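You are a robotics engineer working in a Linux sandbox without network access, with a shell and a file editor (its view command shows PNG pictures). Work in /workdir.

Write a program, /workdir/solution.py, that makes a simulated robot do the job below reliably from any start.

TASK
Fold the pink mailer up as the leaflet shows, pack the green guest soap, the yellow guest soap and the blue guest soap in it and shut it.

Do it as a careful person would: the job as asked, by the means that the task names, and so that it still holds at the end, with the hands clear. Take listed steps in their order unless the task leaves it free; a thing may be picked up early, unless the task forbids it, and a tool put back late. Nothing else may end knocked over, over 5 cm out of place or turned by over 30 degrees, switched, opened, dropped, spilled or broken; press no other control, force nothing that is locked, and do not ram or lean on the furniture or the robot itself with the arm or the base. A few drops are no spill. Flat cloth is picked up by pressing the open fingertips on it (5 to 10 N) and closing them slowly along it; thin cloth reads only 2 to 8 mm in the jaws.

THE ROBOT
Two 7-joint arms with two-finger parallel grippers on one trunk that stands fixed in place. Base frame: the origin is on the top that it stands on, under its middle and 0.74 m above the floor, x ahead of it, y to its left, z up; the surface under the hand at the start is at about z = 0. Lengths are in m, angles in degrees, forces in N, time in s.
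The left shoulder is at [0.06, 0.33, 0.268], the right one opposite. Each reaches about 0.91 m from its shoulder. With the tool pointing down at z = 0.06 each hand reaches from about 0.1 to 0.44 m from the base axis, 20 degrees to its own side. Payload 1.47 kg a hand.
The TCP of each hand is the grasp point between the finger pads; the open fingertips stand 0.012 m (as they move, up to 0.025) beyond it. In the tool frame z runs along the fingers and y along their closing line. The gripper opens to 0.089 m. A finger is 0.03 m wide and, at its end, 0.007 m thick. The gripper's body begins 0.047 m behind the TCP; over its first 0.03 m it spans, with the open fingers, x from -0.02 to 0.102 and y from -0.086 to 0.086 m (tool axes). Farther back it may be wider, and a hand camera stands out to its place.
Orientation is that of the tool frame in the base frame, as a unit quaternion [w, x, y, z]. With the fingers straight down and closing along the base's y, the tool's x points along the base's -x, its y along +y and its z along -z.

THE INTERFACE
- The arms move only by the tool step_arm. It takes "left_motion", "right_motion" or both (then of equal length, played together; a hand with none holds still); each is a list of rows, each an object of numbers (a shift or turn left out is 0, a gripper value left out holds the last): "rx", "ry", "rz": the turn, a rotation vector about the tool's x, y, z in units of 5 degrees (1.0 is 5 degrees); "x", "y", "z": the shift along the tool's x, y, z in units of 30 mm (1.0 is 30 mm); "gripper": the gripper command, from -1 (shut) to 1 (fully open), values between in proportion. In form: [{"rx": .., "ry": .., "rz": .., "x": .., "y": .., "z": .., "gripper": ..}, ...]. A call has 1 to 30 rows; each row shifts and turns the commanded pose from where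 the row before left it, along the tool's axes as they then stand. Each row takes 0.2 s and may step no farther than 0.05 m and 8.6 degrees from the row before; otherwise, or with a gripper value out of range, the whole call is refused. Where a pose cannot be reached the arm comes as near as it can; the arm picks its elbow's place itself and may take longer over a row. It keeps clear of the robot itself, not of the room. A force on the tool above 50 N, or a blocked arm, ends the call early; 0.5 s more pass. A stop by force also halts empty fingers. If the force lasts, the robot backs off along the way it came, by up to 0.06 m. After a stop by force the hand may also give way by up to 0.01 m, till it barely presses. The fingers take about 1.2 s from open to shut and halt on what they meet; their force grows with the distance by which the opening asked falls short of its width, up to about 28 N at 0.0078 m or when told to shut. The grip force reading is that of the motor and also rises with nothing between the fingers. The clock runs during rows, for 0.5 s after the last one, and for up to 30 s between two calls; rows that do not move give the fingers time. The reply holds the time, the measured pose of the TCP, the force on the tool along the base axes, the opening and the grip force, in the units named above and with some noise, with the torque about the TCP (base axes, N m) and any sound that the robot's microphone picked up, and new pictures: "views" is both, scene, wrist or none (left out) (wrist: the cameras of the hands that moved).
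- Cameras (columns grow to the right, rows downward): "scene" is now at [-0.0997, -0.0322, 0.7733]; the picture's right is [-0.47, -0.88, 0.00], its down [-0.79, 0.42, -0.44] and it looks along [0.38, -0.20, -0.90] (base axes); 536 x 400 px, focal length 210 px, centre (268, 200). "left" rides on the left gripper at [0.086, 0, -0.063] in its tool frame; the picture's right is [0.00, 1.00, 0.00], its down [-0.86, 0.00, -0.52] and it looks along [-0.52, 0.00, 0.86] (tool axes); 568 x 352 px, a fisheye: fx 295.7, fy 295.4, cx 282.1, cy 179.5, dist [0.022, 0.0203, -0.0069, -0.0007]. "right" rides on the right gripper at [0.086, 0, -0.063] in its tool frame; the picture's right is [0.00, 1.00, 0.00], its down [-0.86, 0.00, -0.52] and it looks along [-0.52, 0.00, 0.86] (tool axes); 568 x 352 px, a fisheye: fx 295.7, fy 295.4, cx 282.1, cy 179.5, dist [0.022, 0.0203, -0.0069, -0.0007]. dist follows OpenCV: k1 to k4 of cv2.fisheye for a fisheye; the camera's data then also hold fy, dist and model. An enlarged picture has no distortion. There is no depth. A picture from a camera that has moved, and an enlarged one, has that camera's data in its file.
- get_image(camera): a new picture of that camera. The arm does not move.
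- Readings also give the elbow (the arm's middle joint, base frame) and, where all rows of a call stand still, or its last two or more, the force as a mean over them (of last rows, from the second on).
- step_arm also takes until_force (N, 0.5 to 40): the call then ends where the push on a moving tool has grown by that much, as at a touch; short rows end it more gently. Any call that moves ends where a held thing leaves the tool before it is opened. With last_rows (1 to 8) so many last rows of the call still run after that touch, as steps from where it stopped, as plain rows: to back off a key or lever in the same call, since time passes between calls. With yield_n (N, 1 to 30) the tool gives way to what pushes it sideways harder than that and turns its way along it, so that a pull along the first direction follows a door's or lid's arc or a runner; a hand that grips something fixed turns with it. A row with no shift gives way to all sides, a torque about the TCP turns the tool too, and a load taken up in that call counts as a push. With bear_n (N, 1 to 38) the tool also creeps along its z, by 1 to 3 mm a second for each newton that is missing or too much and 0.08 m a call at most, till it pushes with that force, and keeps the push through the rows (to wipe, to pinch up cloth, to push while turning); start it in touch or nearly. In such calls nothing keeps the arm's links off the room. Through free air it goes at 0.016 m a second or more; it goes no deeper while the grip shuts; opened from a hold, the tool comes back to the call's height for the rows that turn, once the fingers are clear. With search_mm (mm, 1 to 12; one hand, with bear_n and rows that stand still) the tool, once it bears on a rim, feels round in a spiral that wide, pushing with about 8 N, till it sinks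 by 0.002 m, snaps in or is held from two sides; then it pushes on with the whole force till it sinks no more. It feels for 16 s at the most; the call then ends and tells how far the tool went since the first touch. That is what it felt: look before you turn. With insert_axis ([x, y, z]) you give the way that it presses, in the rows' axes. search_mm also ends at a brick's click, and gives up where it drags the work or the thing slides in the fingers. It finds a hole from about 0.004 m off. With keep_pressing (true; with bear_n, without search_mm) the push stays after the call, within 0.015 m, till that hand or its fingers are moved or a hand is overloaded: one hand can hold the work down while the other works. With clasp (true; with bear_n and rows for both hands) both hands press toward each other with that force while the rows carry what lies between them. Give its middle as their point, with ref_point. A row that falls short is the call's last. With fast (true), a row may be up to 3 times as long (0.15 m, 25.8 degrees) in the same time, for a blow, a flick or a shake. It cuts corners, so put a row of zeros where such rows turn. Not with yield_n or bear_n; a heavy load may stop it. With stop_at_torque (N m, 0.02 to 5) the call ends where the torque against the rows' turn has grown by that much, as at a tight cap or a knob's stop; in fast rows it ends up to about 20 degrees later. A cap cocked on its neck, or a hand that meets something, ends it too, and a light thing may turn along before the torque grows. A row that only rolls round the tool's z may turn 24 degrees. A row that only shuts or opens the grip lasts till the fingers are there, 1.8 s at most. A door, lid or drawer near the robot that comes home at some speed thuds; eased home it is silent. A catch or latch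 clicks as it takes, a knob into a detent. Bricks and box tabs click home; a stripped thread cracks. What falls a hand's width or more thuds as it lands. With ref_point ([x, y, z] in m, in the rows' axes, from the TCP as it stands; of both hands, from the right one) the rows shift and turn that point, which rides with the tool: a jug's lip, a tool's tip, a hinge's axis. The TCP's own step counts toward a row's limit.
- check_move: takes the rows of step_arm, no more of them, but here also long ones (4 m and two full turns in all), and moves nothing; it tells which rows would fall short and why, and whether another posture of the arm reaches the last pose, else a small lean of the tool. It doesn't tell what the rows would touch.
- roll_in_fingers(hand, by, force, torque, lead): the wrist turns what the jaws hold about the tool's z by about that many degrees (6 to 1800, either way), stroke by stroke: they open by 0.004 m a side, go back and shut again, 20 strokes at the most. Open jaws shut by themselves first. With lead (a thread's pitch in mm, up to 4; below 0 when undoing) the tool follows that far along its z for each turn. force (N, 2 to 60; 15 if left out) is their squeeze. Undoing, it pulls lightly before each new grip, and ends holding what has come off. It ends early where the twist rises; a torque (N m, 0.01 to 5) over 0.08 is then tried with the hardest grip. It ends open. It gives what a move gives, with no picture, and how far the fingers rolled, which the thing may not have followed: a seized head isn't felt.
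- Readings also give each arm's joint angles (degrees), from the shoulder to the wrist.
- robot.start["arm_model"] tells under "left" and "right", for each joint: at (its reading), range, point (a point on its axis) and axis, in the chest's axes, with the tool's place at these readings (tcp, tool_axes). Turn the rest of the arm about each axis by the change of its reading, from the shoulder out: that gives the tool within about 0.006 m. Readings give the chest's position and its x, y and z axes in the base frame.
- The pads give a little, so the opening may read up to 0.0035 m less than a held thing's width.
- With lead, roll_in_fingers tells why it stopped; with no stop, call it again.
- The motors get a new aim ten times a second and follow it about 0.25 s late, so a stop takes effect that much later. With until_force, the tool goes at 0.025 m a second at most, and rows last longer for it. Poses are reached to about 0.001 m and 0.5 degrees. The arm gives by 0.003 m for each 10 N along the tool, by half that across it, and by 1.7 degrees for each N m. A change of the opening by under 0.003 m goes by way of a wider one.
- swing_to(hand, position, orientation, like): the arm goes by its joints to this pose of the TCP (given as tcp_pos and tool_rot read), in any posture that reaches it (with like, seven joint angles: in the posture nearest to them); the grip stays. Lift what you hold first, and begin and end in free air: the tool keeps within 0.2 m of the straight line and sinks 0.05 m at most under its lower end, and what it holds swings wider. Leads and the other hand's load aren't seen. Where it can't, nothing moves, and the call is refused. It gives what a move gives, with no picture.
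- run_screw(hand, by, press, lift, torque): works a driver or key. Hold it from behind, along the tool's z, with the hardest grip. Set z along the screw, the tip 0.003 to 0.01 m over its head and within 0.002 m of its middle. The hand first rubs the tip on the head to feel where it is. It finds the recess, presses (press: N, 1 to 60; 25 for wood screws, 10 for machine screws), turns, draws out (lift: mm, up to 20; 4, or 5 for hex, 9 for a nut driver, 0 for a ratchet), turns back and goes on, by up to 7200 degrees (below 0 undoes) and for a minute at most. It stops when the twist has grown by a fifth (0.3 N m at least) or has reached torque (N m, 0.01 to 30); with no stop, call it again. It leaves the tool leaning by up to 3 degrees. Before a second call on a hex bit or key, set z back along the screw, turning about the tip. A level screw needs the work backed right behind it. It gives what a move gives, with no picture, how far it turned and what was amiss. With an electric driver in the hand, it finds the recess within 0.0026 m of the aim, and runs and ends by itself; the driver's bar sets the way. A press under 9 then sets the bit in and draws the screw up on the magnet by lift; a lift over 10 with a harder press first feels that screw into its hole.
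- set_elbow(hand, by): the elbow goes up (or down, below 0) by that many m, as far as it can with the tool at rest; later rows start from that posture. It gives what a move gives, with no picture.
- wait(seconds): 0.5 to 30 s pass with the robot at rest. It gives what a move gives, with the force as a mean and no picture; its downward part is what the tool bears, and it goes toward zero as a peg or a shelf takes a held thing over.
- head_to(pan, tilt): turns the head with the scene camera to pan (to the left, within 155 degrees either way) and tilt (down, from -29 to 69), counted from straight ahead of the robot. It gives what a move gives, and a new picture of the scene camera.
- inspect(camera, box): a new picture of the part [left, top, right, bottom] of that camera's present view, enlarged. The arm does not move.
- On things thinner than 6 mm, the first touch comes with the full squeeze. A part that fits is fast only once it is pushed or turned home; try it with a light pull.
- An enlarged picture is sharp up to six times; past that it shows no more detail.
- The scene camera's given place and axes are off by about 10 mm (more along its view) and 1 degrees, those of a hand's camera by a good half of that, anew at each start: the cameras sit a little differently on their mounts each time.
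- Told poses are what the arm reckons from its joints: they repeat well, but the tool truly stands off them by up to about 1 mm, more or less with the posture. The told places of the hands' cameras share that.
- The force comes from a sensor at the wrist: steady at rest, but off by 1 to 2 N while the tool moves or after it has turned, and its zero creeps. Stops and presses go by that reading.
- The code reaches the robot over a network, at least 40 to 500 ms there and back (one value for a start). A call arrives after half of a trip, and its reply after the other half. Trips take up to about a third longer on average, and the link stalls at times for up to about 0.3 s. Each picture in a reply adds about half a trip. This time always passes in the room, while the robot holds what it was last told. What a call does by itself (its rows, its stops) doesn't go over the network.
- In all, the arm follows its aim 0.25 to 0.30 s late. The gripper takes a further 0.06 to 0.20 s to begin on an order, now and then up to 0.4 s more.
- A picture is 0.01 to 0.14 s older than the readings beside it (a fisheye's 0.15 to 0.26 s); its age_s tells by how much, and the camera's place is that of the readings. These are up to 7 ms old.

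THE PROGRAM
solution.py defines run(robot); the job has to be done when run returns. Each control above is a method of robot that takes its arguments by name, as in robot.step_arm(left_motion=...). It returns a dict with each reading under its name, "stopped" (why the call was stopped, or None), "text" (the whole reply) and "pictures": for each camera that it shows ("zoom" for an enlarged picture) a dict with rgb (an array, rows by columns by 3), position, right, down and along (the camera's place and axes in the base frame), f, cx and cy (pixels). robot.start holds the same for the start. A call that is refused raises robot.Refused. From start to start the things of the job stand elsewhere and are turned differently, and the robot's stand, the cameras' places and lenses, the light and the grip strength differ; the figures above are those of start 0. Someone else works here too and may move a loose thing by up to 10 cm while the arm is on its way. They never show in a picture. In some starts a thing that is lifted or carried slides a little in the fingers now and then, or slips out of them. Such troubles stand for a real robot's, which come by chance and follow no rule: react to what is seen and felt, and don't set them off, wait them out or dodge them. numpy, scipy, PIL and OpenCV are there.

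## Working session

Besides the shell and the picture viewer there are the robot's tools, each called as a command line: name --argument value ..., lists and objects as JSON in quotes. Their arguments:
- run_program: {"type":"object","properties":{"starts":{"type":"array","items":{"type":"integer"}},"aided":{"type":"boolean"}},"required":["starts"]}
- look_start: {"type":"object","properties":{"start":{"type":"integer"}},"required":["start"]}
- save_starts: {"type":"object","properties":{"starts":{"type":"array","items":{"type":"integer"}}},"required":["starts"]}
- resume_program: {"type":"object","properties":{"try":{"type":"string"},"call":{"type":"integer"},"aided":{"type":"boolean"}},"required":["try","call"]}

Start 0 reads:
t: 0.0
left_tcp_pos: [0.4604, -0.0461, 0.2342]
left_tool_rot: [0.0, 0.0, 1.0, 0.0]
left_wrist_force: [0.0, 0.0, 0.0]
left_ft_torque: [0.0, 0.0, 0.0]
left_grip_width: 0.0888
left_grip_force: 0.1
left_joint angles: [33.1, 15.4, 11.5, 96.9, -3.3, 68.1, -134.6]
left_elbow: [0.1611, 0.2519, 0.5368]
right_tcp_pos: [0.3923, -0.4254, 0.3098]
right_tool_rot: [0.001, 0.0, 1.0, 0.0]
right_wrist_force: [0.0, 0.0, 0.0]
right_ft_torque: [0.0, 0.0, 0.0]
right_grip_width: 0.0888
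right_grip_force: 0.1
right_joint angles: [-59.9, -32.9, 33.7, 127.8, 17.8, 80.8, 146.4]
right_elbow: [0.0241, -0.2089, 0.5379]
chest position: [0.0001, 0.0001, 0.2679]
chest axes: [[1.0, 0.0, 0.0], [0.0, 1.0, 0.0], [0.0, 0.0, 1.0]]
head pan, tilt: [-28.1, 64.2]
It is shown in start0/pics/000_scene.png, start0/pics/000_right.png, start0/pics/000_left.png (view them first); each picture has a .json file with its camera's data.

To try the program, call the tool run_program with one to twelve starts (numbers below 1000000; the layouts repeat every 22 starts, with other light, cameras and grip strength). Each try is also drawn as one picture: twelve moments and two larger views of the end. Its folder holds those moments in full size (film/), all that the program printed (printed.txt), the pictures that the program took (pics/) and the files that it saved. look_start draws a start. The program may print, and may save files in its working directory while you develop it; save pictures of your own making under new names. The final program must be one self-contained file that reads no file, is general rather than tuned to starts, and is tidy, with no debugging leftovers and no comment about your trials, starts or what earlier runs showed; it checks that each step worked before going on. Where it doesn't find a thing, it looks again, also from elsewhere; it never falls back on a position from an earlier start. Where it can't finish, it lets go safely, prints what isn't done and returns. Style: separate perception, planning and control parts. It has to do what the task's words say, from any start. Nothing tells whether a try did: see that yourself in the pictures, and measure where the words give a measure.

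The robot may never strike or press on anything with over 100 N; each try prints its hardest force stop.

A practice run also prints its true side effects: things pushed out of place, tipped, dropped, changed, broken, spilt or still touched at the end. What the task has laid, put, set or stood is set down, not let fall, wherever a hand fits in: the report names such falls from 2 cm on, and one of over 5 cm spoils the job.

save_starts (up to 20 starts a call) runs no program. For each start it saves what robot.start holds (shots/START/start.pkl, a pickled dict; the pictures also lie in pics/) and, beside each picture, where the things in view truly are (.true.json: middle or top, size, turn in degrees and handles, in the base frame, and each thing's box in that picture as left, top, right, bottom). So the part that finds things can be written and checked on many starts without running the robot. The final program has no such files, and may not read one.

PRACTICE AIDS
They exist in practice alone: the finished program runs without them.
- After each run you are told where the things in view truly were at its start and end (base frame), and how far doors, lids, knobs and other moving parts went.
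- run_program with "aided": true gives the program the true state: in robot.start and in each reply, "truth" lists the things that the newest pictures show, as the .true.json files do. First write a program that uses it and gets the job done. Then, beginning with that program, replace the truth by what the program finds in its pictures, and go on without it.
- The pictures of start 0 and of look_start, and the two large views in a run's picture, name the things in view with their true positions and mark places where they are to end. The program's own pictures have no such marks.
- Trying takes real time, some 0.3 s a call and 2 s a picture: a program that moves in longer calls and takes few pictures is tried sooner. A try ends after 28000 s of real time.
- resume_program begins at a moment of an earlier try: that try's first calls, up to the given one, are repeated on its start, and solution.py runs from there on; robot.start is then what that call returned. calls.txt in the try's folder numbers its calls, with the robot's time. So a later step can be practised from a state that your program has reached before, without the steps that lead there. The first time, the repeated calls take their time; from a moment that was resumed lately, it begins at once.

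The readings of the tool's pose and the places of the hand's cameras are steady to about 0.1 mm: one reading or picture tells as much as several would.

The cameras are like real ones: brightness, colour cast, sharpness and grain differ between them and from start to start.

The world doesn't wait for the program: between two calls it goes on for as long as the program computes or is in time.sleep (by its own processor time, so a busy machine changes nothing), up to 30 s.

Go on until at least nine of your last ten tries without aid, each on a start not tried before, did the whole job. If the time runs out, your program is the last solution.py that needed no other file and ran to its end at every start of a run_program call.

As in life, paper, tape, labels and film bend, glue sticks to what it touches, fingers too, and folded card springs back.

```bash
cd /workdir && ls -laR . | head -50 && cat start0/pics/*.json; nproc; free -g; python3 --version
```

```text
.:
total 16
drwxr-xr-x  4 agent agent 4096 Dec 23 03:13 .
drwxr-xr-x 22 root  root  4096 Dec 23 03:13 ..
drwxr-xr-x  2 agent agent 4096 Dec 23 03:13 pics
drwxr-xr-x  3 agent agent 4096 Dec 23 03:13 start0

./pics:
total 8
drwxr-xr-x 2 agent agent 4096 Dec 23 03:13 .
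drwxr-xr-x 4 agent agent 4096 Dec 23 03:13 ..

./start0:
total 12
drwxr-xr-x 3 agent agent 4096 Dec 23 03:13 .
drwxr-xr-x 4 agent agent 4096 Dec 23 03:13 ..
drwxr-xr-x 2 agent agent 4096 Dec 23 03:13 pics

./start0/pics:
total 828
drwxr-xr-x 2 agent agent   4096 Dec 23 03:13 .
drwxr-xr-x 3 agent agent   4096 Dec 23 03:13 ..
-rw-r--r-- 1 agent agent    272 Jan  1  1970 000_left.json
-rw-r--r-- 1 agent agent 250382 Jan  1  1970 000_left.png
-rw-r--r-- 1 agent agent    274 Jan  1  1970 000_right.json
-rw-r--r-- 1 agent agent 282139 Jan  1  1970 000_right.png
-rw-r--r-- 1 agent agent    200 Jan  1  1970 000_scene.json
-rw-r--r-- 1 agent agent 289118 Jan  1  1970 000_scene.png
{"position": [0.3744, -0.0462, 0.2991], "right": [-0.0004, 1.0, -0.0002], "down": [0.8554, 0.0005, 0.518], "along": [0.518, -0.0001, -0.8554], "f": 295.7, "cx": 282.1, "cy": 179.5, "fy": 295.4, "dist": [0.022, 0.0203, -0.0069, -0.0007], "model": "fisheye", "age_s": 0.205}{"position": [0.3057, -0.4257, 0.3733], "right": [-0.0002, 1.0, -0.0004], "down": [0.8545, 0.0005, 0.5195], "along": [0.5195, -0.0003, -0.8545], "f": 295.7, "cx": 282.1, "cy": 179.5, "fy": 295.4, "dist": [0.022, 0.0203, -0.0069, -0.0007], "model": "fisheye", "age_s": 0.211}{"position": [-0.0997, -0.0322, 0.7733], "right": [-0.4704, -0.8825, 0.0], "down": [-0.7943, 0.4234, -0.4358], "along": [0.3845, -0.205, -0.9001], "f": 209.9, "cx": 268.0, "cy": 200.0, "age_s": 0.036}2
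               total        used        free      shared  buff/cache   available
Mem:               3           0           3           0           0           3
Swap:              0           0           0
Python 3.13.15
```

View /workdir/start0/pics/000_scene.png

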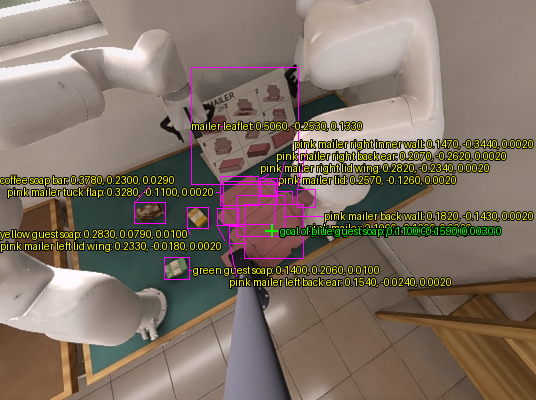

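View /workdir/start0/pics/000_right.png

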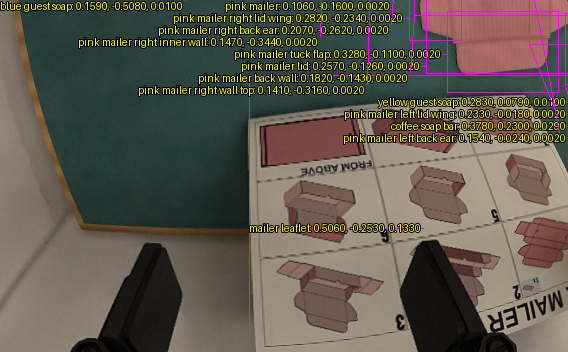

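View /workdir/start0/pics/000_left.png

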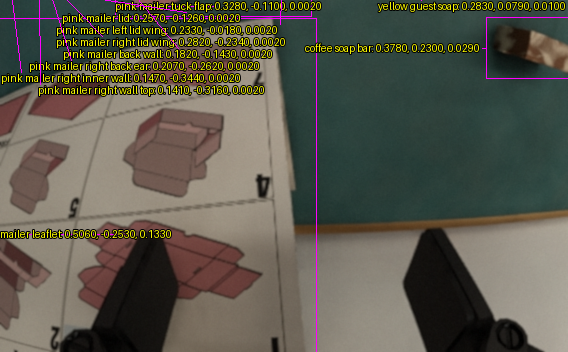

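save_starts --starts '[0,1,2,3,4,5,6,7,8,9,10,11]'

```text
shots/0: start.pkl, pics/000_scene.true.json, pics/000_right.true.json, pics/000_left.true.json
shots/1: start.pkl, pics/000_scene.true.json, pics/000_right.true.json, pics/000_left.true.json
shots/2: start.pkl, pics/000_scene.true.json, pics/000_right.true.json, pics/000_left.true.json
shots/3: start.pkl, pics/000_scene.true.json, pics/000_right.true.json, pics/000_left.true.json
shots/4: start.pkl, pics/000_scene.true.json, pics/000_right.true.json, pics/000_left.true.json
shots/5: start.pkl, pics/000_scene.true.json, pics/000_right.true.json, pics/000_left.true.json
shots/6: start.pkl, pics/000_scene.true.json, pics/000_right.true.json, pics/000_left.true.json
shots/7: start.pkl, pics/000_scene.true.json, pics/000_right.true.json, pics/000_left.true.json
shots/8: start.pkl, pics/000_scene.true.json, pics/000_right.true.json, pics/000_left.true.json
shots/9: start.pkl, pics/000_scene.true.json, pics/000_right.true.json, pics/000_left.true.json
shots/10: start.pkl, pics/000_scene.true.json, pics/000_right.true.json, pics/000_left.true.json
shots/11: start.pkl, pics/000_scene.true.json, pics/000_right.true.json, pics/000_left.true.json
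```

```bash
cd /workdir && ls -R shots/0 && cat shots/0/pics/000_scene.true.json; python3 -c "
import pickle
s=pickle.load(open('shots/0/start.pkl','rb'))
for k,v in s.items():
    if k=='pictures':
        for c,p in v.items(): print(c,{a:(b if a!='rgb' else b.shape) for a,b in p.items()})
    else: print(k,repr(v))
"
```

```text
shots/0:
pics
start.pkl

shots/0/pics:
000_left.json
000_left.png
000_left.true.json
000_right.json
000_right.png
000_right.true.json
000_scene.json
000_scene.png
000_scene.true.json
{"time_s": 0.0, "things": [{"name": "pink mailer", "centre": [0.106, -0.16, 0.002], "size": [0.206, 0.103, 0.003], "yaw": -77.0, "tilt": 0, "foot_top_z": [0.0, 0.003], "box": [244, 204, 303, 258]}, {"name": "green guest soap", "centre": [0.14, 0.206, 0.01], "size": [0.07, 0.045, 0.02], "yaw": 92.0, "tilt": 0, "foot_top_z": [0.0, 0.02], "box": [164, 257, 189, 279]}, {"name": "pink mailer inside", "top": [0.11, -0.159, 0.003], "size": [0.162, 0.076], "yaw": -77.0}, {"name": "yellow guest soap", "centre": [0.283, 0.079, 0.01], "size": [0.07, 0.045, 0.02], "yaw": 18.0, "tilt": 0, "foot_top_z": [0.0, 0.02], "box": [187, 207, 208, 228]}, {"name": "blue guest soap", "centre": [0.159, -0.508, 0.01], "size": [0.07, 0.045, 0.02], "yaw": 170.0, "tilt": 0, "foot_top_z": [0.0, 0.02]}, {"name": "mailer leaflet", "centre": [0.506, -0.253, 0.133], "size": [0.42, 0.193, 0.265], "yaw": -82.0, "tilt": 0, "foot_top_z": [0.0, 0.265], "box": [191, 67, 298, 184]}, {"name": "pink mailer tuck flap", "centre": [0.328, -0.11, 0.002], "handles": [[0.342, -0.107, 0.002]], "moves": "turns", "axis": [0.22, -0.98, 0.0], "pivot": [0.305, -0.115, 0.002], "now": -0.0, "shut_open": [90.0, 0.0], "box": [220, 176, 258, 205]}, {"name": "pink mailer lid", "centre": [0.257, -0.126, 0.002], "moves": "turns",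 "axis": [0.22, -0.98, 0.0], "pivot": [0.208, -0.137, 0.002], "now": -0.0, "shut_open": [90.0, 0.0], "box": [223, 181, 274, 224]}, {"name": "pink mailer left lid wing", "centre": [0.233, -0.018, 0.002], "handles": [[0.24, 0.001, 0.002]], "moves": "turns", "axis": [0.98, 0.22, 0.0], "pivot": [0.235, -0.037, 0.002], "now": 0.0, "shut_open": [90.0, 0.0], "box": [217, 208, 238, 225]}, {"name": "pink mailer right lid wing", "centre": [0.282, -0.234, 0.002], "handles": [[0.296, -0.249, 0.002]], "moves": "turns", "axis": [-0.98, -0.22, 0.0], "pivot": [0.275, -0.216, 0.002], "now": 0.0, "shut_open": [90.0, 0.0], "box": [260, 178, 277, 196]}, {"name": "coffee soap bar", "centre": [0.378, 0.23, 0.029], "size": [0.085, 0.029, 0.057], "yaw": -92.0, "tilt": 0, "foot_top_z": [0.0, 0.057], "box": [134, 202, 165, 223]}, {"name": "pink mailer back wall", "centre": [0.182, -0.143, 0.002], "moves": "turns", "axis": [0.22, -0.98, 0.0], "pivot": [0.156, -0.149, 0.002], "now": -0.0, "shut_open": [90.0, 0.0], "box": [237, 195, 284, 236]}, {"name": "pink mailer left back ear", "centre": [0.154, -0.024, 0.002], "handles": [[0.147, -0.008, 0.002]], "moves": "turns", "axis": [0.98, 0.22, 0.0], "pivot": [0.161, -0.045, 0.002], "now": 0.0, "shut_open": [90.0, 0.0], "box": [229, 226, 244, 243]}, {"name": "pink mailer right back ear", "centre": [0.207, -0.262, 0.002], "handles": [[0.207, -0.28, 0.002]], "moves": "turns", "axis": [-0.98, -0.22, 0.0], "pivot": [0.205, -0.24, 0.002], "now": 0.0, "shut_open": [90.0, 0.0], "box": [276, 191, 292, 204]}, {"name": "pink mailer right inner wall", "centre": [0.147, -0.344, 0.002], "handles": [[0.151, -0.362, 0.002]], "moves": "turns", "axis": [-0.98, -0.22, 0.0], "pivot": [0.142, -0.319, 0.002], "now": 0.0, "shut_open": [90.0, 0.0], "box": [297, 189, 315, 207]},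 {"name": "pink mailer right wall top", "centre": [0.141, -0.316, 0.002], "moves": "turns", "axis": [-0.98, -0.22, 0.0], "pivot": [0.14, -0.312, 0.002], "now": 0.0, "shut_open": [90.0, 0.0]}]}stopped None
text 't: 0.0\nleft_tcp_pos: [0.4604, -0.0461, 0.2342]\nleft_tool_rot: [0.0, 0.0, 1.0, 0.0]\nleft_wrist_force: [0.0, 0.0, 0.0]\nleft_ft_torque: [0.0, 0.0, 0.0]\nleft_grip_width: 0.0888\nleft_grip_force: 0.1\nleft_joint angles: [33.1, 15.4, 11.5, 96.9, -3.3, 68.1, -134.6]\nleft_elbow: [0.1611, 0.2519, 0.5368]\nright_tcp_pos: [0.3923, -0.4254, 0.3098]\nright_tool_rot: [0.001, 0.0, 1.0, 0.0]\nright_wrist_force: [0.0, 0.0, 0.0]\nright_ft_torque: [0.0, 0.0, 0.0]\nright_grip_width: 0.0888\nright_grip_force: 0.1\nright_joint angles: [-59.9, -32.9, 33.7, 127.8, 17.8, 80.8, 146.4]\nright_elbow: [0.0241, -0.2089, 0.5379]\nchest position: [0.0001, 0.0001, 0.2679]\nchest axes: [[1.0, 0.0, 0.0], [0.0, 1.0, 0.0], [0.0, 0.0, 1.0]]\nhead pan, tilt: [-28.1, 64.2]'
t 0.0
left_tcp_pos [0.4604, -0.0461, 0.2342]
left_tool_rot [0.0, 0.0, 1.0, 0.0]
left_wrist_force [0.0, 0.0, 0.0]
left_ft_torque [0.0, 0.0, 0.0]
left_grip_width 0.0888
left_grip_force 0.1
left_joint angles [33.1, 15.4, 11.5, 96.9, -3.3, 68.1, -134.6]
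left_elbow [0.1611, 0.2519, 0.5368]
right_tcp_pos [0.3923, -0.4254, 0.3098]
right_tool_rot [0.001, 0.0, 1.0, 0.0]
right_wrist_force [0.0, 0.0, 0.0]
right_ft_torque [0.0, 0.0, 0.0]
right_grip_width 0.0888
right_grip_force 0.1
right_joint angles [-59.9, -32.9, 33.7, 127.8, 17.8, 80.8, 146.4]
right_elbow [0.0241, -0.2089, 0.5379]
chest position [0.0001, 0.0001, 0.2679]
chest axes [[1.0, 0.0, 0.0], [0.0, 1.0, 0.0], [0.0, 0.0, 1.0]]
head pan, tilt [-28.1, 64.2]
scene {'position': array([-0.0997, -0.0322,  0.7733]), 'right': array([-0.4704, -0.8825,  0.    ]), 'down': array([-0.7943,  0.4234, -0.4358]), 'along': array([ 0.3845, -0.205 , -0.9001]), 'f': 209.9, 'cx': 268.0, 'cy': 200.0, 'age_s': 0.036, 'rgb': (400, 536, 3)}
right {'position': array([ 0.3057, -0.4257,  0.3733]), 'right': array([-2.e-04,  1.e+00, -4.e-04]), 'down': array([8.545e-01, 5.000e-04, 5.195e-01]), 'along': array([ 5.195e-01, -3.000e-04, -8.545e-01]), 'f': 295.7, 'cx': 282.1, 'cy': 179.5, 'fy': 295.4, 'dist': array([ 0.022 ,  0.0203, -0.0069, -0.0007]), 'model': 'fisheye', 'age_s': 0.211, 'rgb': (352, 568, 3)}
left {'position': array([ 0.3744, -0.0462,  0.2991]), 'right': array([-4.e-04,  1.e+00, -2.e-04]), 'down': array([8.554e-01, 5.000e-04, 5.180e-01]), 'along': array([ 5.180e-01, -1.000e-04, -8.554e-01]), 'f': 295.7, 'cx': 282.1, 'cy': 179.5, 'fy': 295.4, 'dist': array([ 0.022 ,  0.0203, -0.0069, -0.0007]), 'model': 'fisheye', 'age_s': 0.205, 'rgb': (352, 568, 3)}
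arm_model {'left': {'at': [33.1, 15.36, 11.51, 96.86, -3.27, 68.11, -134.55], 'range': [[-175.0, 175.0], [-116.0, 118.0], [-175.0, 175.0], [-3.0, 181.0], [-175.0, 175.0], [-95.0, 178.0], [-175.0, 175.0]], 'point': [[0.06, 0.33, 0.0], [0.06, 0.33, 0.0], [0.125, 0.2876, 0.2826], [0.1608, 0.2517, 0.2689], [0.4073, 0.0079, 0.213], [0.4073, 0.0079, 0.213], [0.4606, -0.0462, 0.116]], 'axis': [[0.0, 0.0, -1.0], [0.5461, 0.8377, 0.0], [-0.2219, 0.1446, -0.9643], [0.6964, 0.7158, -0.0529], [-0.6511, 0.661, 0.3729], [0.7125, 0.7017, 0.0001], [0.0, -0.0002, 1.0]], 'slides': [False, False, False, False, False, False, False], 'tcp': [0.4606, -0.0462, -0.0338], 'tool_axes': [[-1.0, -0.0002, 0.0], [-0.0002, 1.0, 0.0002], [0.0, 0.0002, -1.0]]}, 'right': {'at': [-59.9, -32.89, 33.67, 127.84, 17.81, 80.79, 146.39], 'range': [[-175.0, 175.0], [-116.0, 118.0], [-175.0, 175.0], [-3.0, 181.0], [-175.0, 175.0], [-95.0, 178.0], [-175.0, 175.0]], 'point': [[0.06, -0.33, 0.0], [0.06, -0.33, 0.0], [-0.0198, -0.1924, 0.2461], [0.0238, -0.2095, 0.2698], [0.3284, -0.3833, 0.2885], [0.3284, -0.3833, 0.2885], [0.3919, -0.4254, 0.1916]], 'axis': [[0.0, 0.0, 1.0], [0.8652, 0.5015, 0.0], [-0.2723, 0.4698, 0.8397], [0.4866, 0.8201, -0.3011], [0.8226, -0.5461, -0.1582], [0.5532, 0.833, 0.0011], [0.0022, -0.0001, -1.0]], 'slides': [False, False, False, False, False, False, False], 'tcp': [0.3922, -0.4254, 0.0418], 'tool_axes': [[-1.0, -0.0003, -0.0022], [-0.0003, 1.0, -0.0001], [0.0022, -0.0001, -1.0]]}}
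```

save_starts --starts '[12,13,14,15,16,17,18,19,20,21]'

```text
shots/12: start.pkl, pics/000_scene.true.json, pics/000_right.true.json, pics/000_left.true.json
shots/13: start.pkl, pics/000_scene.true.json, pics/000_right.true.json, pics/000_left.true.json
shots/14: start.pkl, pics/000_scene.true.json, pics/000_right.true.json, pics/000_left.true.json
shots/15: start.pkl, pics/000_scene.true.json, pics/000_right.true.json, pics/000_left.true.json
shots/16: start.pkl, pics/000_scene.true.json, pics/000_right.true.json, pics/000_left.true.json
shots/17: start.pkl, pics/000_scene.true.json, pics/000_right.true.json, pics/000_left.true.json
shots/18: start.pkl, pics/000_scene.true.json, pics/000_right.true.json, pics/000_left.true.json
shots/19: start.pkl, pics/000_scene.true.json, pics/000_right.true.json, pics/000_left.true.json
shots/20: start.pkl, pics/000_scene.true.json, pics/000_right.true.json, pics/000_left.true.json
shots/21: start.pkl, pics/000_scene.true.json, pics/000_right.true.json, pics/000_left.true.json
```

```bash
cd /workdir && python3 -c "
import json,pickle
for s in range(22):
    T={}
    for c in ['scene','left','right']:
        for t in json.load(open(f'shots/{s}/pics/000_{c}.true.json'))['things']: T[t['name']]=t
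    st=pickle.load(open(f'shots/{s}/start.pkl','rb'))
    print('---',s,st['left_tcp_pos'],st['right_tcp_pos'],st['head pan, tilt'],st['pictures']['scene']['position'],st['pictures']['scene']['f'],st['chest position'])
    for n,t in T.items():
        if 'moves' not in t: print('  ',n,t.get('centre',t.get('top')),t.get('size'),t.get('yaw'))
"
python3 -c "
from PIL import Image
W=Image.new('RGB',(536*3,400*3))
for s in range(9):
    W.paste(Image.open(f'/workdir/shots/{s}/pics/000_scene.png'),(536*(s%3),400*(s//3)))
W.save('/workdir/pics/m1.png')
"
```

```text
--- 0 [0.4604, -0.0461, 0.2342] [0.3923, -0.4254, 0.3098] [-28.1, 64.2] [-0.0997 -0.0322  0.7733] 209.9 [0.0001, 0.0001, 0.2679]
   pink mailer [0.106, -0.16, 0.002] [0.206, 0.103, 0.003] -77.0
   green guest soap [0.14, 0.206, 0.01] [0.07, 0.045, 0.02] 92.0
   pink mailer inside [0.11, -0.159, 0.003] [0.162, 0.076] -77.0
   yellow guest soap [0.283, 0.079, 0.01] [0.07, 0.045, 0.02] 18.0
   blue guest soap [0.159, -0.508, 0.01] [0.07, 0.045, 0.02] 170.0
   mailer leaflet [0.506, -0.253, 0.133] [0.42, 0.193, 0.265] -82.0
   coffee soap bar [0.378, 0.23, 0.029] [0.085, 0.029, 0.057] -92.0
--- 1 [0.4624, 0.0076, 0.2433] [0.4147, -0.3365, 0.3025] [-4.5, 61.9] [-0.0887 -0.0056  0.7762] 225.4 [0.0, 0.0001, 0.2679]
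   pink mailer [0.142, -0.131, 0.002] [0.206, 0.103, 0.003] -84.0
   green guest soap [0.297, 0.123, 0.01] [0.07, 0.045, 0.02] 48.0
   pink mailer inside [0.146, -0.131, 0.003] [0.162, 0.076] -84.0
   yellow guest soap [0.017, 0.218, 0.01] [0.07, 0.045, 0.02] 141.0
   blue guest soap [0.25, -0.337, 0.01] [0.07, 0.045, 0.02] -127.0
   mailer leaflet [0.519, -0.049, 0.133] [0.42, 0.193, 0.265] -94.0
   coffee soap bar [0.378, 0.28, 0.029] [0.085, 0.029, 0.057] -92.0
--- 2 [0.4592, -0.0554, 0.239] [0.3867, -0.516, 0.2607] [-12.1, 68.2] [-0.0991 -0.013   0.7687] 266.1 [0.0001, 0.0001, 0.2679]
   pink mailer [0.126, -0.131, 0.002] [0.206, 0.103, 0.003] -96.0
   green guest soap [0.252, 0.125, 0.01] [0.07, 0.045, 0.02] -144.0
   pink mailer inside [0.13, -0.131, 0.003] [0.162, 0.076] -96.0
   yellow guest soap [0.136, 0.158, 0.01] [0.07, 0.045, 0.02] -82.0
   blue guest soap [0.264, -0.462, 0.01] [0.07, 0.045, 0.02] 91.0
   mailer leaflet [0.496, -0.241, 0.133] [0.42, 0.193, 0.265] -100.0
   coffee soap bar [0.378, 0.23, 0.029] [0.085, 0.029, 0.057] -92.0
--- 3 [0.186, 0.7099, 0.269] [0.3872, 0.0529, 0.2914] [18.7, 70.6] [-0.1047  0.0187  0.7662] 236.2 [-0.0001, -0.0001, 0.2681]
   pink mailer [0.146, 0.171, 0.002] [0.206, 0.103, 0.003] 92.0
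   green guest soap [0.164, -0.28, 0.01] [0.07, 0.045, 0.02] -13.0
   pink mailer inside [0.142, 0.171, 0.003] [0.162, 0.076] 92.0
   yellow guest soap [0.148, -0.144, 0.01] [0.07, 0.045, 0.02] 175.0
   blue guest soap [0.097, 0.501, 0.01] [0.07, 0.045, 0.02] -23.0
--- 4 [0.0685, 0.7304, 0.3283] [0.4539, 0.0894, 0.2852] [24.0, 63.5] [-0.0967  0.0282  0.7741] 238.7 [-0.0, 0.0002, 0.2681]
   pink mailer [0.107, 0.146, 0.002] [0.206, 0.103, 0.003] -87.0
   green guest soap [0.26, 0.403, 0.01] [0.07, 0.045, 0.02] -145.0
   pink mailer inside [0.111, 0.146, 0.003] [0.162, 0.076] -87.0
   yellow guest soap [0.159, 0.479, 0.01] [0.07, 0.045, 0.02] 163.0
   blue guest soap [0.11, -0.174, 0.01] [0.07, 0.045, 0.02] -45.0
   mailer leaflet [0.484, 0.214, 0.133] [0.42, 0.193, 0.265] -82.0
--- 5 [0.3863, -0.0651, 0.2901] [0.0678, -0.7305, 0.2626] [-34.1, 65.1] [-0.1046 -0.0375  0.7722] 259.4 [0.0002, 0.0001, 0.268]
   pink mailer [0.141, -0.133, 0.002] [0.206, 0.103, 0.003] 71.0
   green guest soap [0.072, -0.49, 0.01] [0.07, 0.045, 0.02] -75.0
   pink mailer inside [0.137, -0.131, 0.003] [0.162, 0.076] 71.0
   yellow guest soap [0.227, -0.483, 0.01] [0.07, 0.045, 0.02] -163.0
   blue guest soap [0.11, 0.125, 0.01] [0.07, 0.045, 0.02] -66.0
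   coffee soap bar [-0.128, -0.58, 0.029] [0.085, 0.029, 0.057] 88.0
--- 6 [0.0685, 0.7301, 0.2599] [0.4579, 0.0669, 0.2335] [25.8, 65.7] [-0.1006  0.0287  0.7714] 263.8 [0.0, -0.0001, 0.2679]
   pink mailer [0.114, 0.103, 0.002] [0.206, 0.103, 0.003] -91.0
   green guest soap [0.219, 0.372, 0.01] [0.07, 0.045, 0.02] -147.0
   pink mailer inside [0.118, 0.103, 0.003] [0.162, 0.076] -91.0
   yellow guest soap [0.107, 0.474, 0.01] [0.07, 0.045, 0.02] -109.0
   blue guest soap [0.333, -0.16, 0.01] [0.07, 0.045, 0.02] 132.0
   mailer leaflet [0.476, 0.197, 0.133] [0.42, 0.193, 0.265] -96.0
   coffee soap bar [0.378, 0.53, 0.029] [0.085, 0.029, 0.057] -92.0
--- 7 [0.456, -0.0795, 0.25] [0.0682, -0.7308, 0.2629] [-25.6, 68.2] [-0.1039 -0.0268  0.7688] 274.2 [-0.0002, -0.0, 0.268]
   pink mailer [0.164, -0.118, 0.002] [0.206, 0.103, 0.003] 110.0
   green guest soap [0.057, -0.512, 0.01] [0.07, 0.045, 0.02] 124.0
   pink mailer inside [0.16, -0.12, 0.003] [0.162, 0.076] 110.0
   yellow guest soap [0.176, -0.514, 0.01] [0.07, 0.045, 0.02] -63.0
   blue guest soap [0.002, 0.12, 0.01] [0.07, 0.045, 0.02] -82.0
   coffee soap bar [-0.078, -0.53, 0.029] [0.085, 0.029, 0.057] 88.0
--- 8 [0.3705, 0.523, 0.3423] [0.4556, 0.0788, 0.2707] [0.2, 70.6] [-1.015e-01  2.000e-04  7.662e-01] 203.8 [-0.0001, 0.0, 0.268]
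   pink mailer [0.124, 0.061, 0.002] [0.206, 0.103, 0.003] -96.0
   green guest soap [0.289, 0.354, 0.01] [0.07, 0.045, 0.02] 83.0
   pink mailer inside [0.128, 0.06, 0.003] [0.162, 0.076] -96.0
   yellow guest soap [0.207, 0.347, 0.01] [0.07, 0.045, 0.02] 97.0
   blue guest soap [0.171, -0.203, 0.01] [0.07, 0.045, 0.02] -1.0
   mailer leaflet [0.491, -0.082, 0.133] [0.42, 0.193, 0.265] -93.0
   coffee soap bar [0.378, 0.43, 0.029] [0.085, 0.029, 0.057] -92.0
--- 9 [0.0689, 0.7309, 0.252] [0.4626, 0.0167, 0.2998] [37.4, 63.1] [-0.1046  0.0425  0.7746] 255.1 [0.0002, 0.0001, 0.268]
   pink mailer [0.11, 0.151, 0.002] [0.206, 0.103, 0.003] -95.0
   green guest soap [0.214, 0.475, 0.01] [0.07, 0.045, 0.02] -135.0
   pink mailer inside [0.114, 0.15, 0.003] [0.162, 0.076] -95.0
   yellow guest soap [0.058, 0.537, 0.01] [0.07, 0.045, 0.02] -12.0
   blue guest soap [0.22, -0.076, 0.01] [0.07, 0.045, 0.02] -143.0
   mailer leaflet [0.456, 0.052, 0.133] [0.42, 0.193, 0.265] -100.0
   coffee soap bar [0.378, 0.53, 0.029] [0.085, 0.029, 0.057] -92.0
--- 10 [0.3898, -0.0365, 0.3103] [0.4017, -0.4992, 0.2837] [-20.3, 69.3] [-0.1032 -0.0211  0.7676] 232.1 [0.0, 0.0001, 0.2679]
   pink mailer [0.134, -0.137, 0.002] [0.206, 0.103, 0.003] -95.0
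   green guest soap [0.299, 0.117, 0.01] [0.07, 0.045, 0.02] -168.0
   pink mailer inside [0.138, -0.137, 0.003] [0.162, 0.076] -95.0
   yellow guest soap [0.096, 0.17, 0.01] [0.07, 0.045, 0.02] -83.0
   blue guest soap [0.257, -0.416, 0.01] [0.07, 0.045, 0.02] -81.0
   mailer leaflet [0.491, -0.228, 0.133] [0.42, 0.193, 0.265] -89.0
   coffee soap bar [0.378, 0.23, 0.029] [0.085, 0.029, 0.057] -92.0
--- 11 [0.4914, -0.0255, 0.2991] [0.3709, -0.4656, 0.3414] [-13.7, 69.8] [-0.1019 -0.0141  0.7671] 267.3 [0.0001, -0.0001, 0.268]
   pink mailer [0.153, -0.144, 0.002] [0.206, 0.103, 0.003] -93.0
   green guest soap [0.267, 0.063, 0.01] [0.07, 0.045, 0.02] -88.0
   pink mailer inside [0.157, -0.144, 0.003] [0.162, 0.076] -93.0
   yellow guest soap [0.094, 0.178, 0.01] [0.07, 0.045, 0.02] 68.0
   blue guest soap [0.196, -0.431, 0.01] [0.07, 0.045, 0.02] -133.0
   mailer leaflet [0.501, -0.133, 0.133] [0.42, 0.193, 0.265] -91.0
   coffee soap bar [0.378, 0.23, 0.029] [0.085, 0.029, 0.057] -92.0
--- 12 [0.0686, 0.7305, 0.3259] [0.463, 0.01, 0.2594] [42.0, 68.8] [-0.1144  0.041   0.7681] 239.2 [-0.0, -0.0, 0.268]
   pink mailer [0.155, 0.151, 0.002] [0.206, 0.103, 0.003] -59.0
   green guest soap [0.233, 0.556, 0.01] [0.07, 0.045, 0.02] -136.0
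   pink mailer inside [0.159, 0.153, 0.003] [0.162, 0.076] -59.0
   yellow guest soap [0.13, 0.664, 0.01] [0.07, 0.045, 0.02] 79.0
   blue guest soap [0.348, -0.021, 0.01] [0.07, 0.045, 0.02] -76.0
   mailer leaflet [0.511, 0.195, 0.133] [0.42, 0.193, 0.265] -91.0
   coffee soap bar [0.378, 0.63, 0.029] [0.085, 0.029, 0.057] -92.0
--- 13 [0.4625, -0.0119, 0.3149] [0.3965, -0.3688, 0.309] [-4.4, 69.5] [-0.1    -0.0047  0.7672] 235.5 [0.0, -0.0, 0.2679]
   pink mailer [0.146, -0.118, 0.002] [0.206, 0.103, 0.003] -68.0
   green guest soap [0.104, 0.143, 0.01] [0.07, 0.045, 0.02] 48.0
   pink mailer inside [0.15, -0.116, 0.003] [0.162, 0.076] -68.0
   yellow guest soap [0.284, 0.232, 0.01] [0.07, 0.045, 0.02] -72.0
   blue guest soap [0.224, -0.389, 0.01] [0.07, 0.045, 0.02] -42.0
   mailer leaflet [0.512, -0.21, 0.133] [0.42, 0.193, 0.265] -94.0
   coffee soap bar [0.378, 0.23, 0.029] [0.085, 0.029, 0.057] -92.0
--- 14 [0.4575, -0.0705, 0.2118] [0.0686, -0.7305, 0.2782] [-28.7, 62.6] [-0.0981 -0.034   0.7752] 245.6 [-0.0, 0.0001, 0.268]
   pink mailer [0.179, -0.127, 0.002] [0.206, 0.103, 0.003] 109.0
   green guest soap [0.094, -0.469, 0.01] [0.07, 0.045, 0.02] 63.0
   pink mailer inside [0.175, -0.129, 0.003] [0.162, 0.076] 109.0
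   yellow guest soap [0.212, -0.416, 0.01] [0.07, 0.045, 0.02] -77.0
   blue guest soap [0.058, 0.168, 0.01] [0.07, 0.045, 0.02] 107.0
   coffee soap bar [-0.128, -0.48, 0.029] [0.085, 0.029, 0.057] 88.0
--- 15 [0.4618, -0.0304, 0.3184] [0.4086, -0.3767, 0.2721] [-20.9, 70.1] [-0.1046 -0.0211  0.7667] 269.5 [-0.0, -0.0001, 0.268]
   pink mailer [0.145, -0.091, 0.002] [0.206, 0.103, 0.003] -69.0
   green guest soap [0.244, 0.174, 0.01] [0.07, 0.045, 0.02] 36.0
   pink mailer inside [0.149, -0.09, 0.003] [0.162, 0.076] -69.0
   yellow guest soap [0.104, 0.168, 0.01] [0.07, 0.045, 0.02] -33.0
   blue guest soap [0.209, -0.464, 0.01] [0.07, 0.045, 0.02] -15.0
   mailer leaflet [0.482, -0.213, 0.133] [0.42, 0.193, 0.265] -104.0
   coffee soap bar [0.378, 0.23, 0.029] [0.085, 0.029, 0.057] -92.0
--- 16 [0.419, 0.1961, 0.3082] [0.352, -0.1723, 0.337] [2.4, 66.8] [-0.0957  0.0027  0.7702] 245.4 [-0.0, 0.0002, 0.2681]
   pink mailer [0.143, -0.045, 0.002] [0.206, 0.103, 0.003] -88.0
   green guest soap [0.342, 0.171, 0.01] [0.07, 0.045, 0.02] -135.0
   pink mailer inside [0.147, -0.045, 0.003] [0.162, 0.076] -88.0
   yellow guest soap [0.182, 0.256, 0.01] [0.07, 0.045, 0.02] 6.0
   blue guest soap [0.217, -0.326, 0.01] [0.07, 0.045, 0.02] 120.0
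   mailer leaflet [0.503, -0.093, 0.133] [0.42, 0.193, 0.265] -92.0
   coffee soap bar [0.378, 0.33, 0.029] [0.085, 0.029, 0.057] -92.0
--- 17 [0.3889, 0.2504, 0.3142] [0.375, -0.1123, 0.3139] [-2.8, 66.4] [-0.095  -0.0032  0.7708] 219.2 [0.0, 0.0, 0.2681]
   pink mailer [0.146, -0.009, 0.002] [0.206, 0.103, 0.003] -96.0
   green guest soap [0.308, 0.194, 0.01] [0.07, 0.045, 0.02] 11.0
   pink mailer inside [0.15, -0.009, 0.003] [0.162, 0.076] -96.0
   yellow guest soap [0.191, 0.273, 0.01] [0.07, 0.045, 0.02] -173.0
   blue guest soap [0.37, -0.271, 0.01] [0.07, 0.045, 0.02] -147.0
   coffee soap bar [0.378, 0.33, 0.029] [0.085, 0.029, 0.057] -92.0
   mailer leaflet [0.503, 0.03, 0.133] [0.42, 0.193, 0.265] -81.0
--- 18 [0.0677, 0.7306, 0.3145] [0.4539, 0.0902, 0.2905] [19.3, 68.6] [-0.1018  0.0204  0.7683] 275.1 [-0.0001, 0.0002, 0.2681]
   pink mailer [0.125, 0.064, 0.002] [0.206, 0.103, 0.003] -83.0
   green guest soap [0.159, 0.512, 0.01] [0.07, 0.045, 0.02] -73.0
   pink mailer inside [0.129, 0.065, 0.003] [0.162, 0.076] -83.0
   yellow guest soap [0.05, 0.492, 0.01] [0.07, 0.045, 0.02] -137.0
   blue guest soap [0.275, -0.238, 0.01] [0.07, 0.045, 0.02] -85.0
   mailer leaflet [0.493, 0.171, 0.133] [0.42, 0.193, 0.265] -97.0
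--- 19 [0.4596, -0.0532, 0.2598] [0.0722, -0.7301, 0.341] [-1.0, 62.3] [-0.089  -0.0012  0.7756] 233.6 [-0.0, 0.0, 0.2679]
   pink mailer [0.211, -0.078, 0.002] [0.206, 0.103, 0.003] 102.0
   green guest soap [0.201, -0.417, 0.01] [0.07, 0.045, 0.02] -145.0
   pink mailer inside [0.207, -0.078, 0.003] [0.162, 0.076] 102.0
   yellow guest soap [0.29, -0.405, 0.01] [0.07, 0.045, 0.02] 84.0
   blue guest soap [0.225, 0.336, 0.01] [0.07, 0.045, 0.02] 30.0
   coffee soap bar [-0.028, -0.48, 0.029] [0.085, 0.029, 0.057] 88.0
--- 20 [0.3855, 0.5421, 0.3411] [0.4946, 0.0113, 0.3127] [24.1, 65.1] [-0.099   0.0273  0.7721] 269.7 [0.0001, 0.0001, 0.2679]
   pink mailer [0.134, 0.133, 0.002] [0.206, 0.103, 0.003] -98.0
   green guest soap [0.178, 0.525, 0.01] [0.07, 0.045, 0.02] -72.0
   pink mailer inside [0.138, 0.132, 0.003] [0.162, 0.076] -98.0
   yellow guest soap [0.289, 0.393, 0.01] [0.07, 0.045, 0.02] 166.0
   blue guest soap [0.284, -0.109, 0.01] [0.07, 0.045, 0.02] 164.0
   mailer leaflet [0.494, 0.103, 0.133] [0.42, 0.193, 0.265] -91.0
   coffee soap bar [0.378, 0.53, 0.029] [0.085, 0.029, 0.057] -92.0
--- 21 [0.1859, 0.7099, 0.2321] [0.3863, 0.0638, 0.2891] [20.7, 67.3] [-0.1006  0.0225  0.7697] 275.1 [-0.0, -0.0, 0.2681]
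   pink mailer [0.133, 0.114, 0.002] [0.206, 0.103, 0.003] -84.0
   green guest soap [0.255, 0.354, 0.01] [0.07, 0.045, 0.02] 51.0
   pink mailer inside [0.137, 0.114, 0.003] [0.162, 0.076] -84.0
   yellow guest soap [0.125, 0.482, 0.01] [0.07, 0.045, 0.02] 91.0
   blue guest soap [0.272, -0.146, 0.01] [0.07, 0.045, 0.02] -18.0
   mailer leaflet [0.468, 0.23, 0.133] [0.42, 0.193, 0.265] -79.0
   coffee soap bar [0.378, 0.53, 0.029] [0.085, 0.029, 0.057] -92.0
```

View /workdir/pics/m1.png

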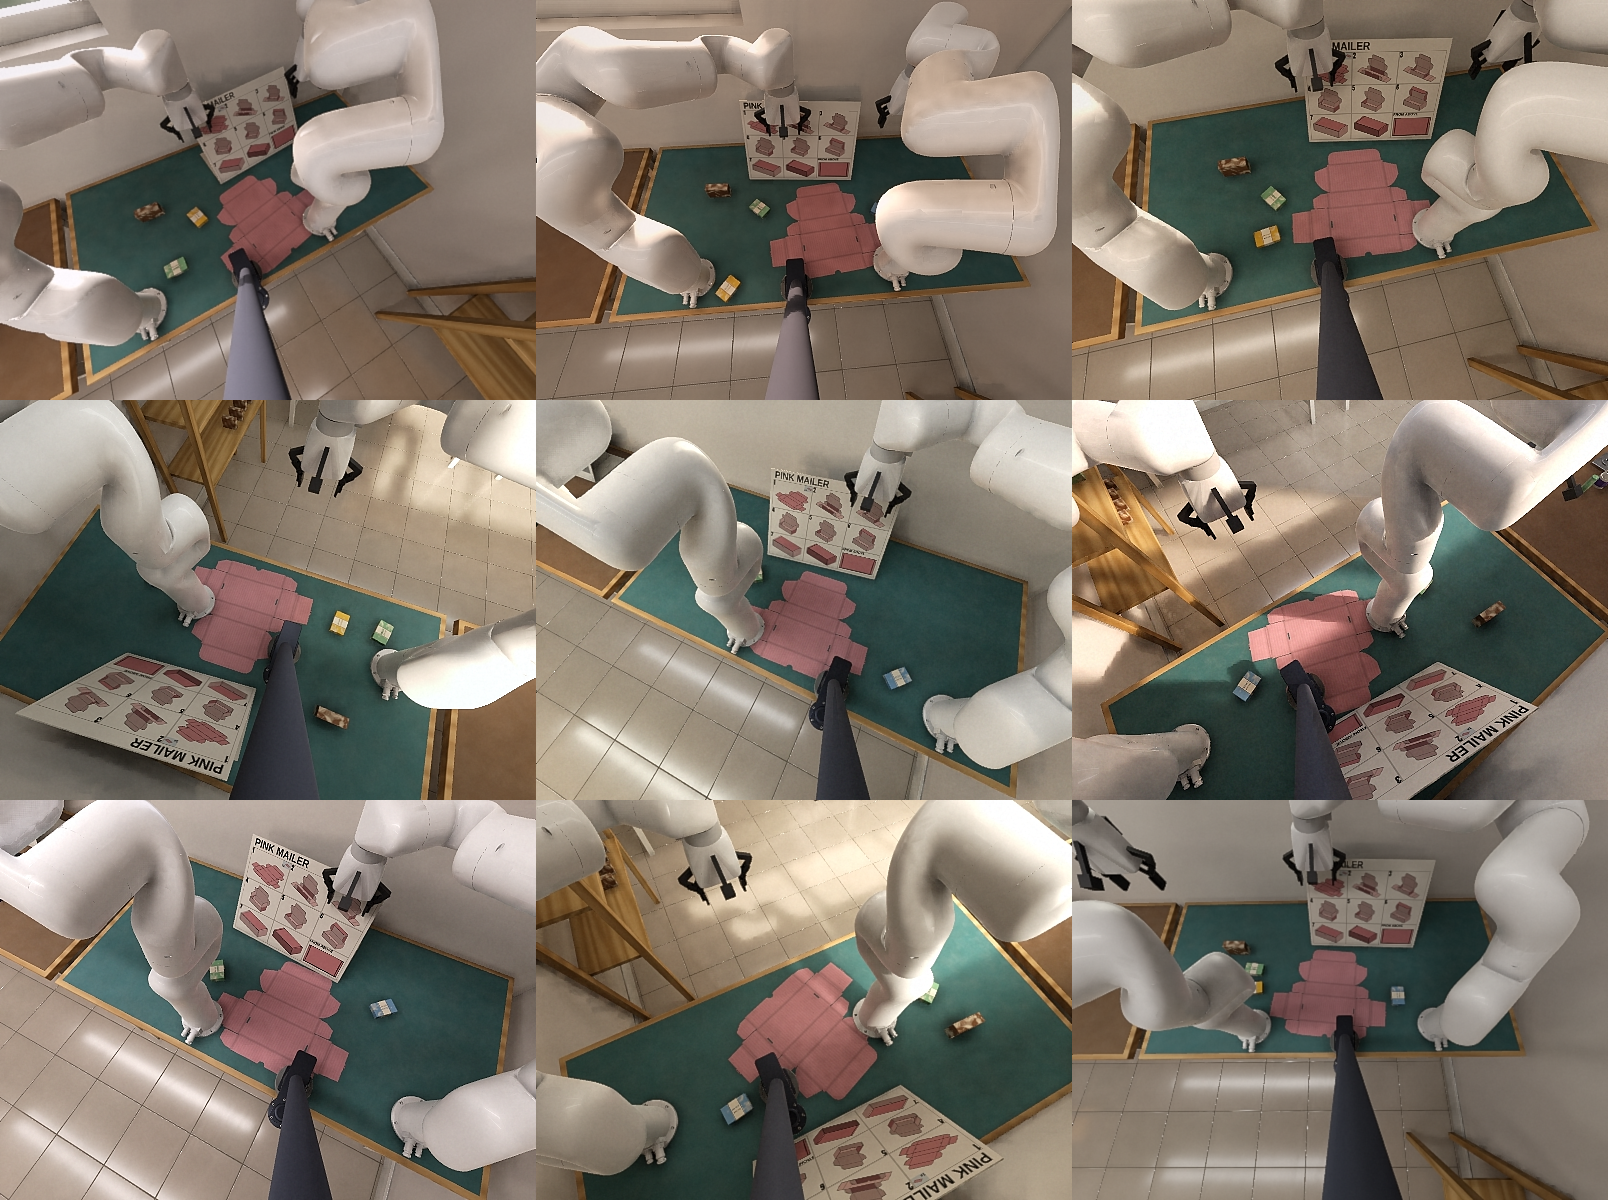

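```bash
cd /workdir && cat > solution.py <<'EOF'
import json, numpy as np
def run(robot):
    print([m for m in dir(robot) if not m.startswith('_')])
    r=robot.swing_to(hand='right', position=[0.35,-0.45,0.35], orientation=[0,0,1,0])
    print(r['text'])
    r=robot.get_image(camera='scene')
    print(r['text'])
    print(json.dumps(r.get('truth')))
    for box in ([230,50,370,155],[238,58,302,106],[300,58,364,106],[238,100,302,148],[300,100,364,148],[190,140,325,255]):
        r=robot.inspect(camera='scene', box=box)
        print({k:(v if k!='rgb' else v.shape) for k,v in r['pictures']['zoom'].items()})
    print(json.dumps(r.get('truth')))
EOF
```

```text
(no output)
```

run_program --starts '[8]' --aided true

```text
start 8: the program ran to its end; ended at 6 s after 8 calls; force stops 0; side effects: none; picture: runs/003_start8/film.png
truly, at the start (base frame, m): pink mailer middle [0.124, 0.061, 0.002], turned -96.0 degrees; green guest soap middle [0.289, 0.354, 0.01], turned 83.0 degrees; pink mailer inside top [0.128, 0.06, 0.003], turned -96.0 degrees; yellow guest soap middle [0.207, 0.347, 0.01], turned 97.0 degrees; blue guest soap middle [0.171, -0.203, 0.01], turned -1.0 degrees; mailer leaflet middle [0.491, -0.082, 0.133], turned -93.0 degrees; pink mailer tuck flap middle [0.35, 0.036, 0.002], turned to -0.0 degrees (shut 90.0, open 0.0); pink mailer lid middle [0.278, 0.044, 0.002], turned to -0.0 degrees (shut 90.0, open 0.0); pink mailer left lid wing middle [0.291, 0.155, 0.002], turned to 0.0 degrees (shut 90.0, open 0.0); coffee soap bar middle [0.378, 0.43, 0.029], turned -92.0 degrees; pink mailer right lid wing middle [0.267, -0.066, 0.002], turned to 0.0 degrees (shut 90.0, open 0.0); pink mailer back wall middle [0.202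, 0.052, 0.002], turned to -0.0 degrees (shut 90.0, open 0.0); pink mailer left back ear middle [0.214, 0.174, 0.002], turned to 0.0 degrees (shut 90.0, open 0.0); pink mailer right back ear middle [0.188, -0.069, 0.002], turned to 0.0 degrees (shut 90.0, open 0.0); pink mailer left outer wall middle [0.138, 0.19, 0.002], turned to -0.0 degrees (shut 90.0, open 0.0); pink mailer left wall top middle [0.142, 0.22, 0.002], turned to -0.0 degrees (shut 90.0, open 0.0)
truly, at the end (base frame, m): pink mailer middle [0.124, 0.061, 0.002], turned -96.0 degrees; green guest soap middle [0.289, 0.354, 0.01], turned 83.0 degrees; pink mailer inside top [0.128, 0.06, 0.003], turned -96.0 degrees; yellow guest soap middle [0.207, 0.347, 0.01], turned 97.0 degrees; blue guest soap middle [0.171, -0.203, 0.01], turned -1.0 degrees; coffee soap bar middle [0.378, 0.43, 0.029], turned -92.0 degrees
truly, parts that move: pink mailer tuck flap turns from 90 (shut) to 0 (open) degrees: -0 at the start, -0 to -0 on the way, -0 at the end; pink mailer lid turns from 90 (shut) to 0 (open) degrees: -0 at the start, -0 to -0 on the way, -0 at the end; pink mailer left lid wing turns from 90 (shut) to 0 (open) degrees: 0 at the start, 0 to 0 on the way, 0 at the end; pink mailer right lid wing turns from 90 (shut) to 0 (open) degrees: 0 at the start, 0 to 0 on the way, 0 at the end; pink mailer back wall turns from 90 (shut) to 0 (open) degrees: -0 at the start, -0 to -0 on the way, -0 at the end; pink mailer left back ear turns from 90 (shut) to 0 (open) degrees: 0 at the start, 0 to 0 on the way, 0 at the end; pink mailer right back ear turns from 90 (shut) to 0 (open) degrees: 0 at the start, 0 to 0 on the way, 0 at the end; pink mailer left outer wall turns from 90 (shut) to 0 (open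) degrees: -0 at the start, -0 to -0 on the way, -0 at the end
 0.029, 0.057], "yaw": -92.0, "tilt": 0, "foot_top_z": [0.0, 0.057]}]
{'position': array([-1.015e-01,  2.000e-04,  7.662e-01]), 'right': array([ 0.0032, -1.    ,  0.    ]), 'down': array([-0.9432, -0.0031, -0.3321]), 'along': array([ 0.3321,  0.0011, -0.9432]), 'f': 776.2, 'cx': 146.1, 'cy': 571.4, 'age_s': 0.094, 'rgb': (400, 536, 3)}
{'position': array([-1.015e-01,  2.000e-04,  7.662e-01]), 'right': array([ 0.0032, -1.    ,  0.    ]), 'down': array([-0.9432, -0.0031, -0.3321]), 'along': array([ 0.3321,  0.0011, -0.9432]), 'f': 1697.9, 'cx': 251.3, 'cy': 1183.3, 'age_s': 0.117, 'rgb': (400, 536, 3)}
{'position': array([-1.015e-01,  2.000e-04,  7.662e-01]), 'right': array([ 0.0032, -1.    ,  0.    ]), 'down': array([-0.9432, -0.0031, -0.3321]), 'along': array([ 0.3321,  0.0011, -0.9432]), 'f': 1697.9, 'cx': -265.3, 'cy': 1183.3, 'age_s': 0.106, 'rgb': (400, 536, 3)}
{'position': array([-1.015e-01,  2.000e-04,  7.662e-01]), 'right': array([ 0.0032, -1.    ,  0.    ]), 'down': array([-0.9432, -0.0031, -0.3321]), 'along': array([ 0.3321,  0.0011, -0.9432]), 'f': 1697.9, 'cx': 251.3, 'cy': 833.3, 'age_s': 0.119, 'rgb': (400, 536, 3)}
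{'position': array([-1.015e-01,  2.000e-04,  7.662e-01]), 'right': array([ 0.0032, -1.    ,  0.    ]), 'down': array([-0.9432, -0.0031, -0.3321]), 'along': array([ 0.3321,  0.0011, -0.9432]), 'f': 1697.9, 'cx': -265.3, 'cy': 833.3, 'age_s': 0.099, 'rgb': (400, 536, 3)}
{'position': array([-1.015e-01,  2.000e-04,  7.662e-01]), 'right': array([ 0.0033, -1.    ,  0.    ]), 'down': array([-0.9432, -0.0031, -0.3321]), 'along': array([ 0.3321,  0.0011, -0.9432]), 'f': 708.7, 'cx': 304.5, 'cy': 208.7, 'age_s': 0.122, 'rgb': (400, 536, 3)}
[{"name": "pink mailer", "centre": [0.124, 0.061, 0.002], "size": [0.206, 0.103, 0.003], "yaw": -96.0, "tilt": 0, "foot_top_z": [0.0, 0.003]}, {"name": "green guest soap", "centre": [0.289, 0.354, 0.01], "size": [0.07, 0.045, 0.02], "yaw": 83.0, "tilt": 0, "foot_top_z": [0.0, 0.02]}, {"name": "pink mailer inside", "top": [0.128, 0.06, 0.003], "size": [0.162, 0.076], "yaw": -96.0}, {"name": "yellow guest soap", "centre": [0.207, 0.347, 0.01], "size": [0.07, 0.045, 0.02], "yaw": 97.0, "tilt": 0, "foot_top_z": [0.0, 0.02]}, {"name": "blue guest soap", "centre": [0.171, -0.203, 0.01], "size": [0.07, 0.045, 0.02], "yaw": -1.0, "tilt": 0, "foot_top_z": [0.0, 0.02]}, {"name": "coffee soap bar", "centre": [0.378, 0.43, 0.029], "size": [0.085, 0.029, 0.057], "yaw": -92.0, "tilt": 0, "foot_top_z": [0.0, 0.057]}]
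```

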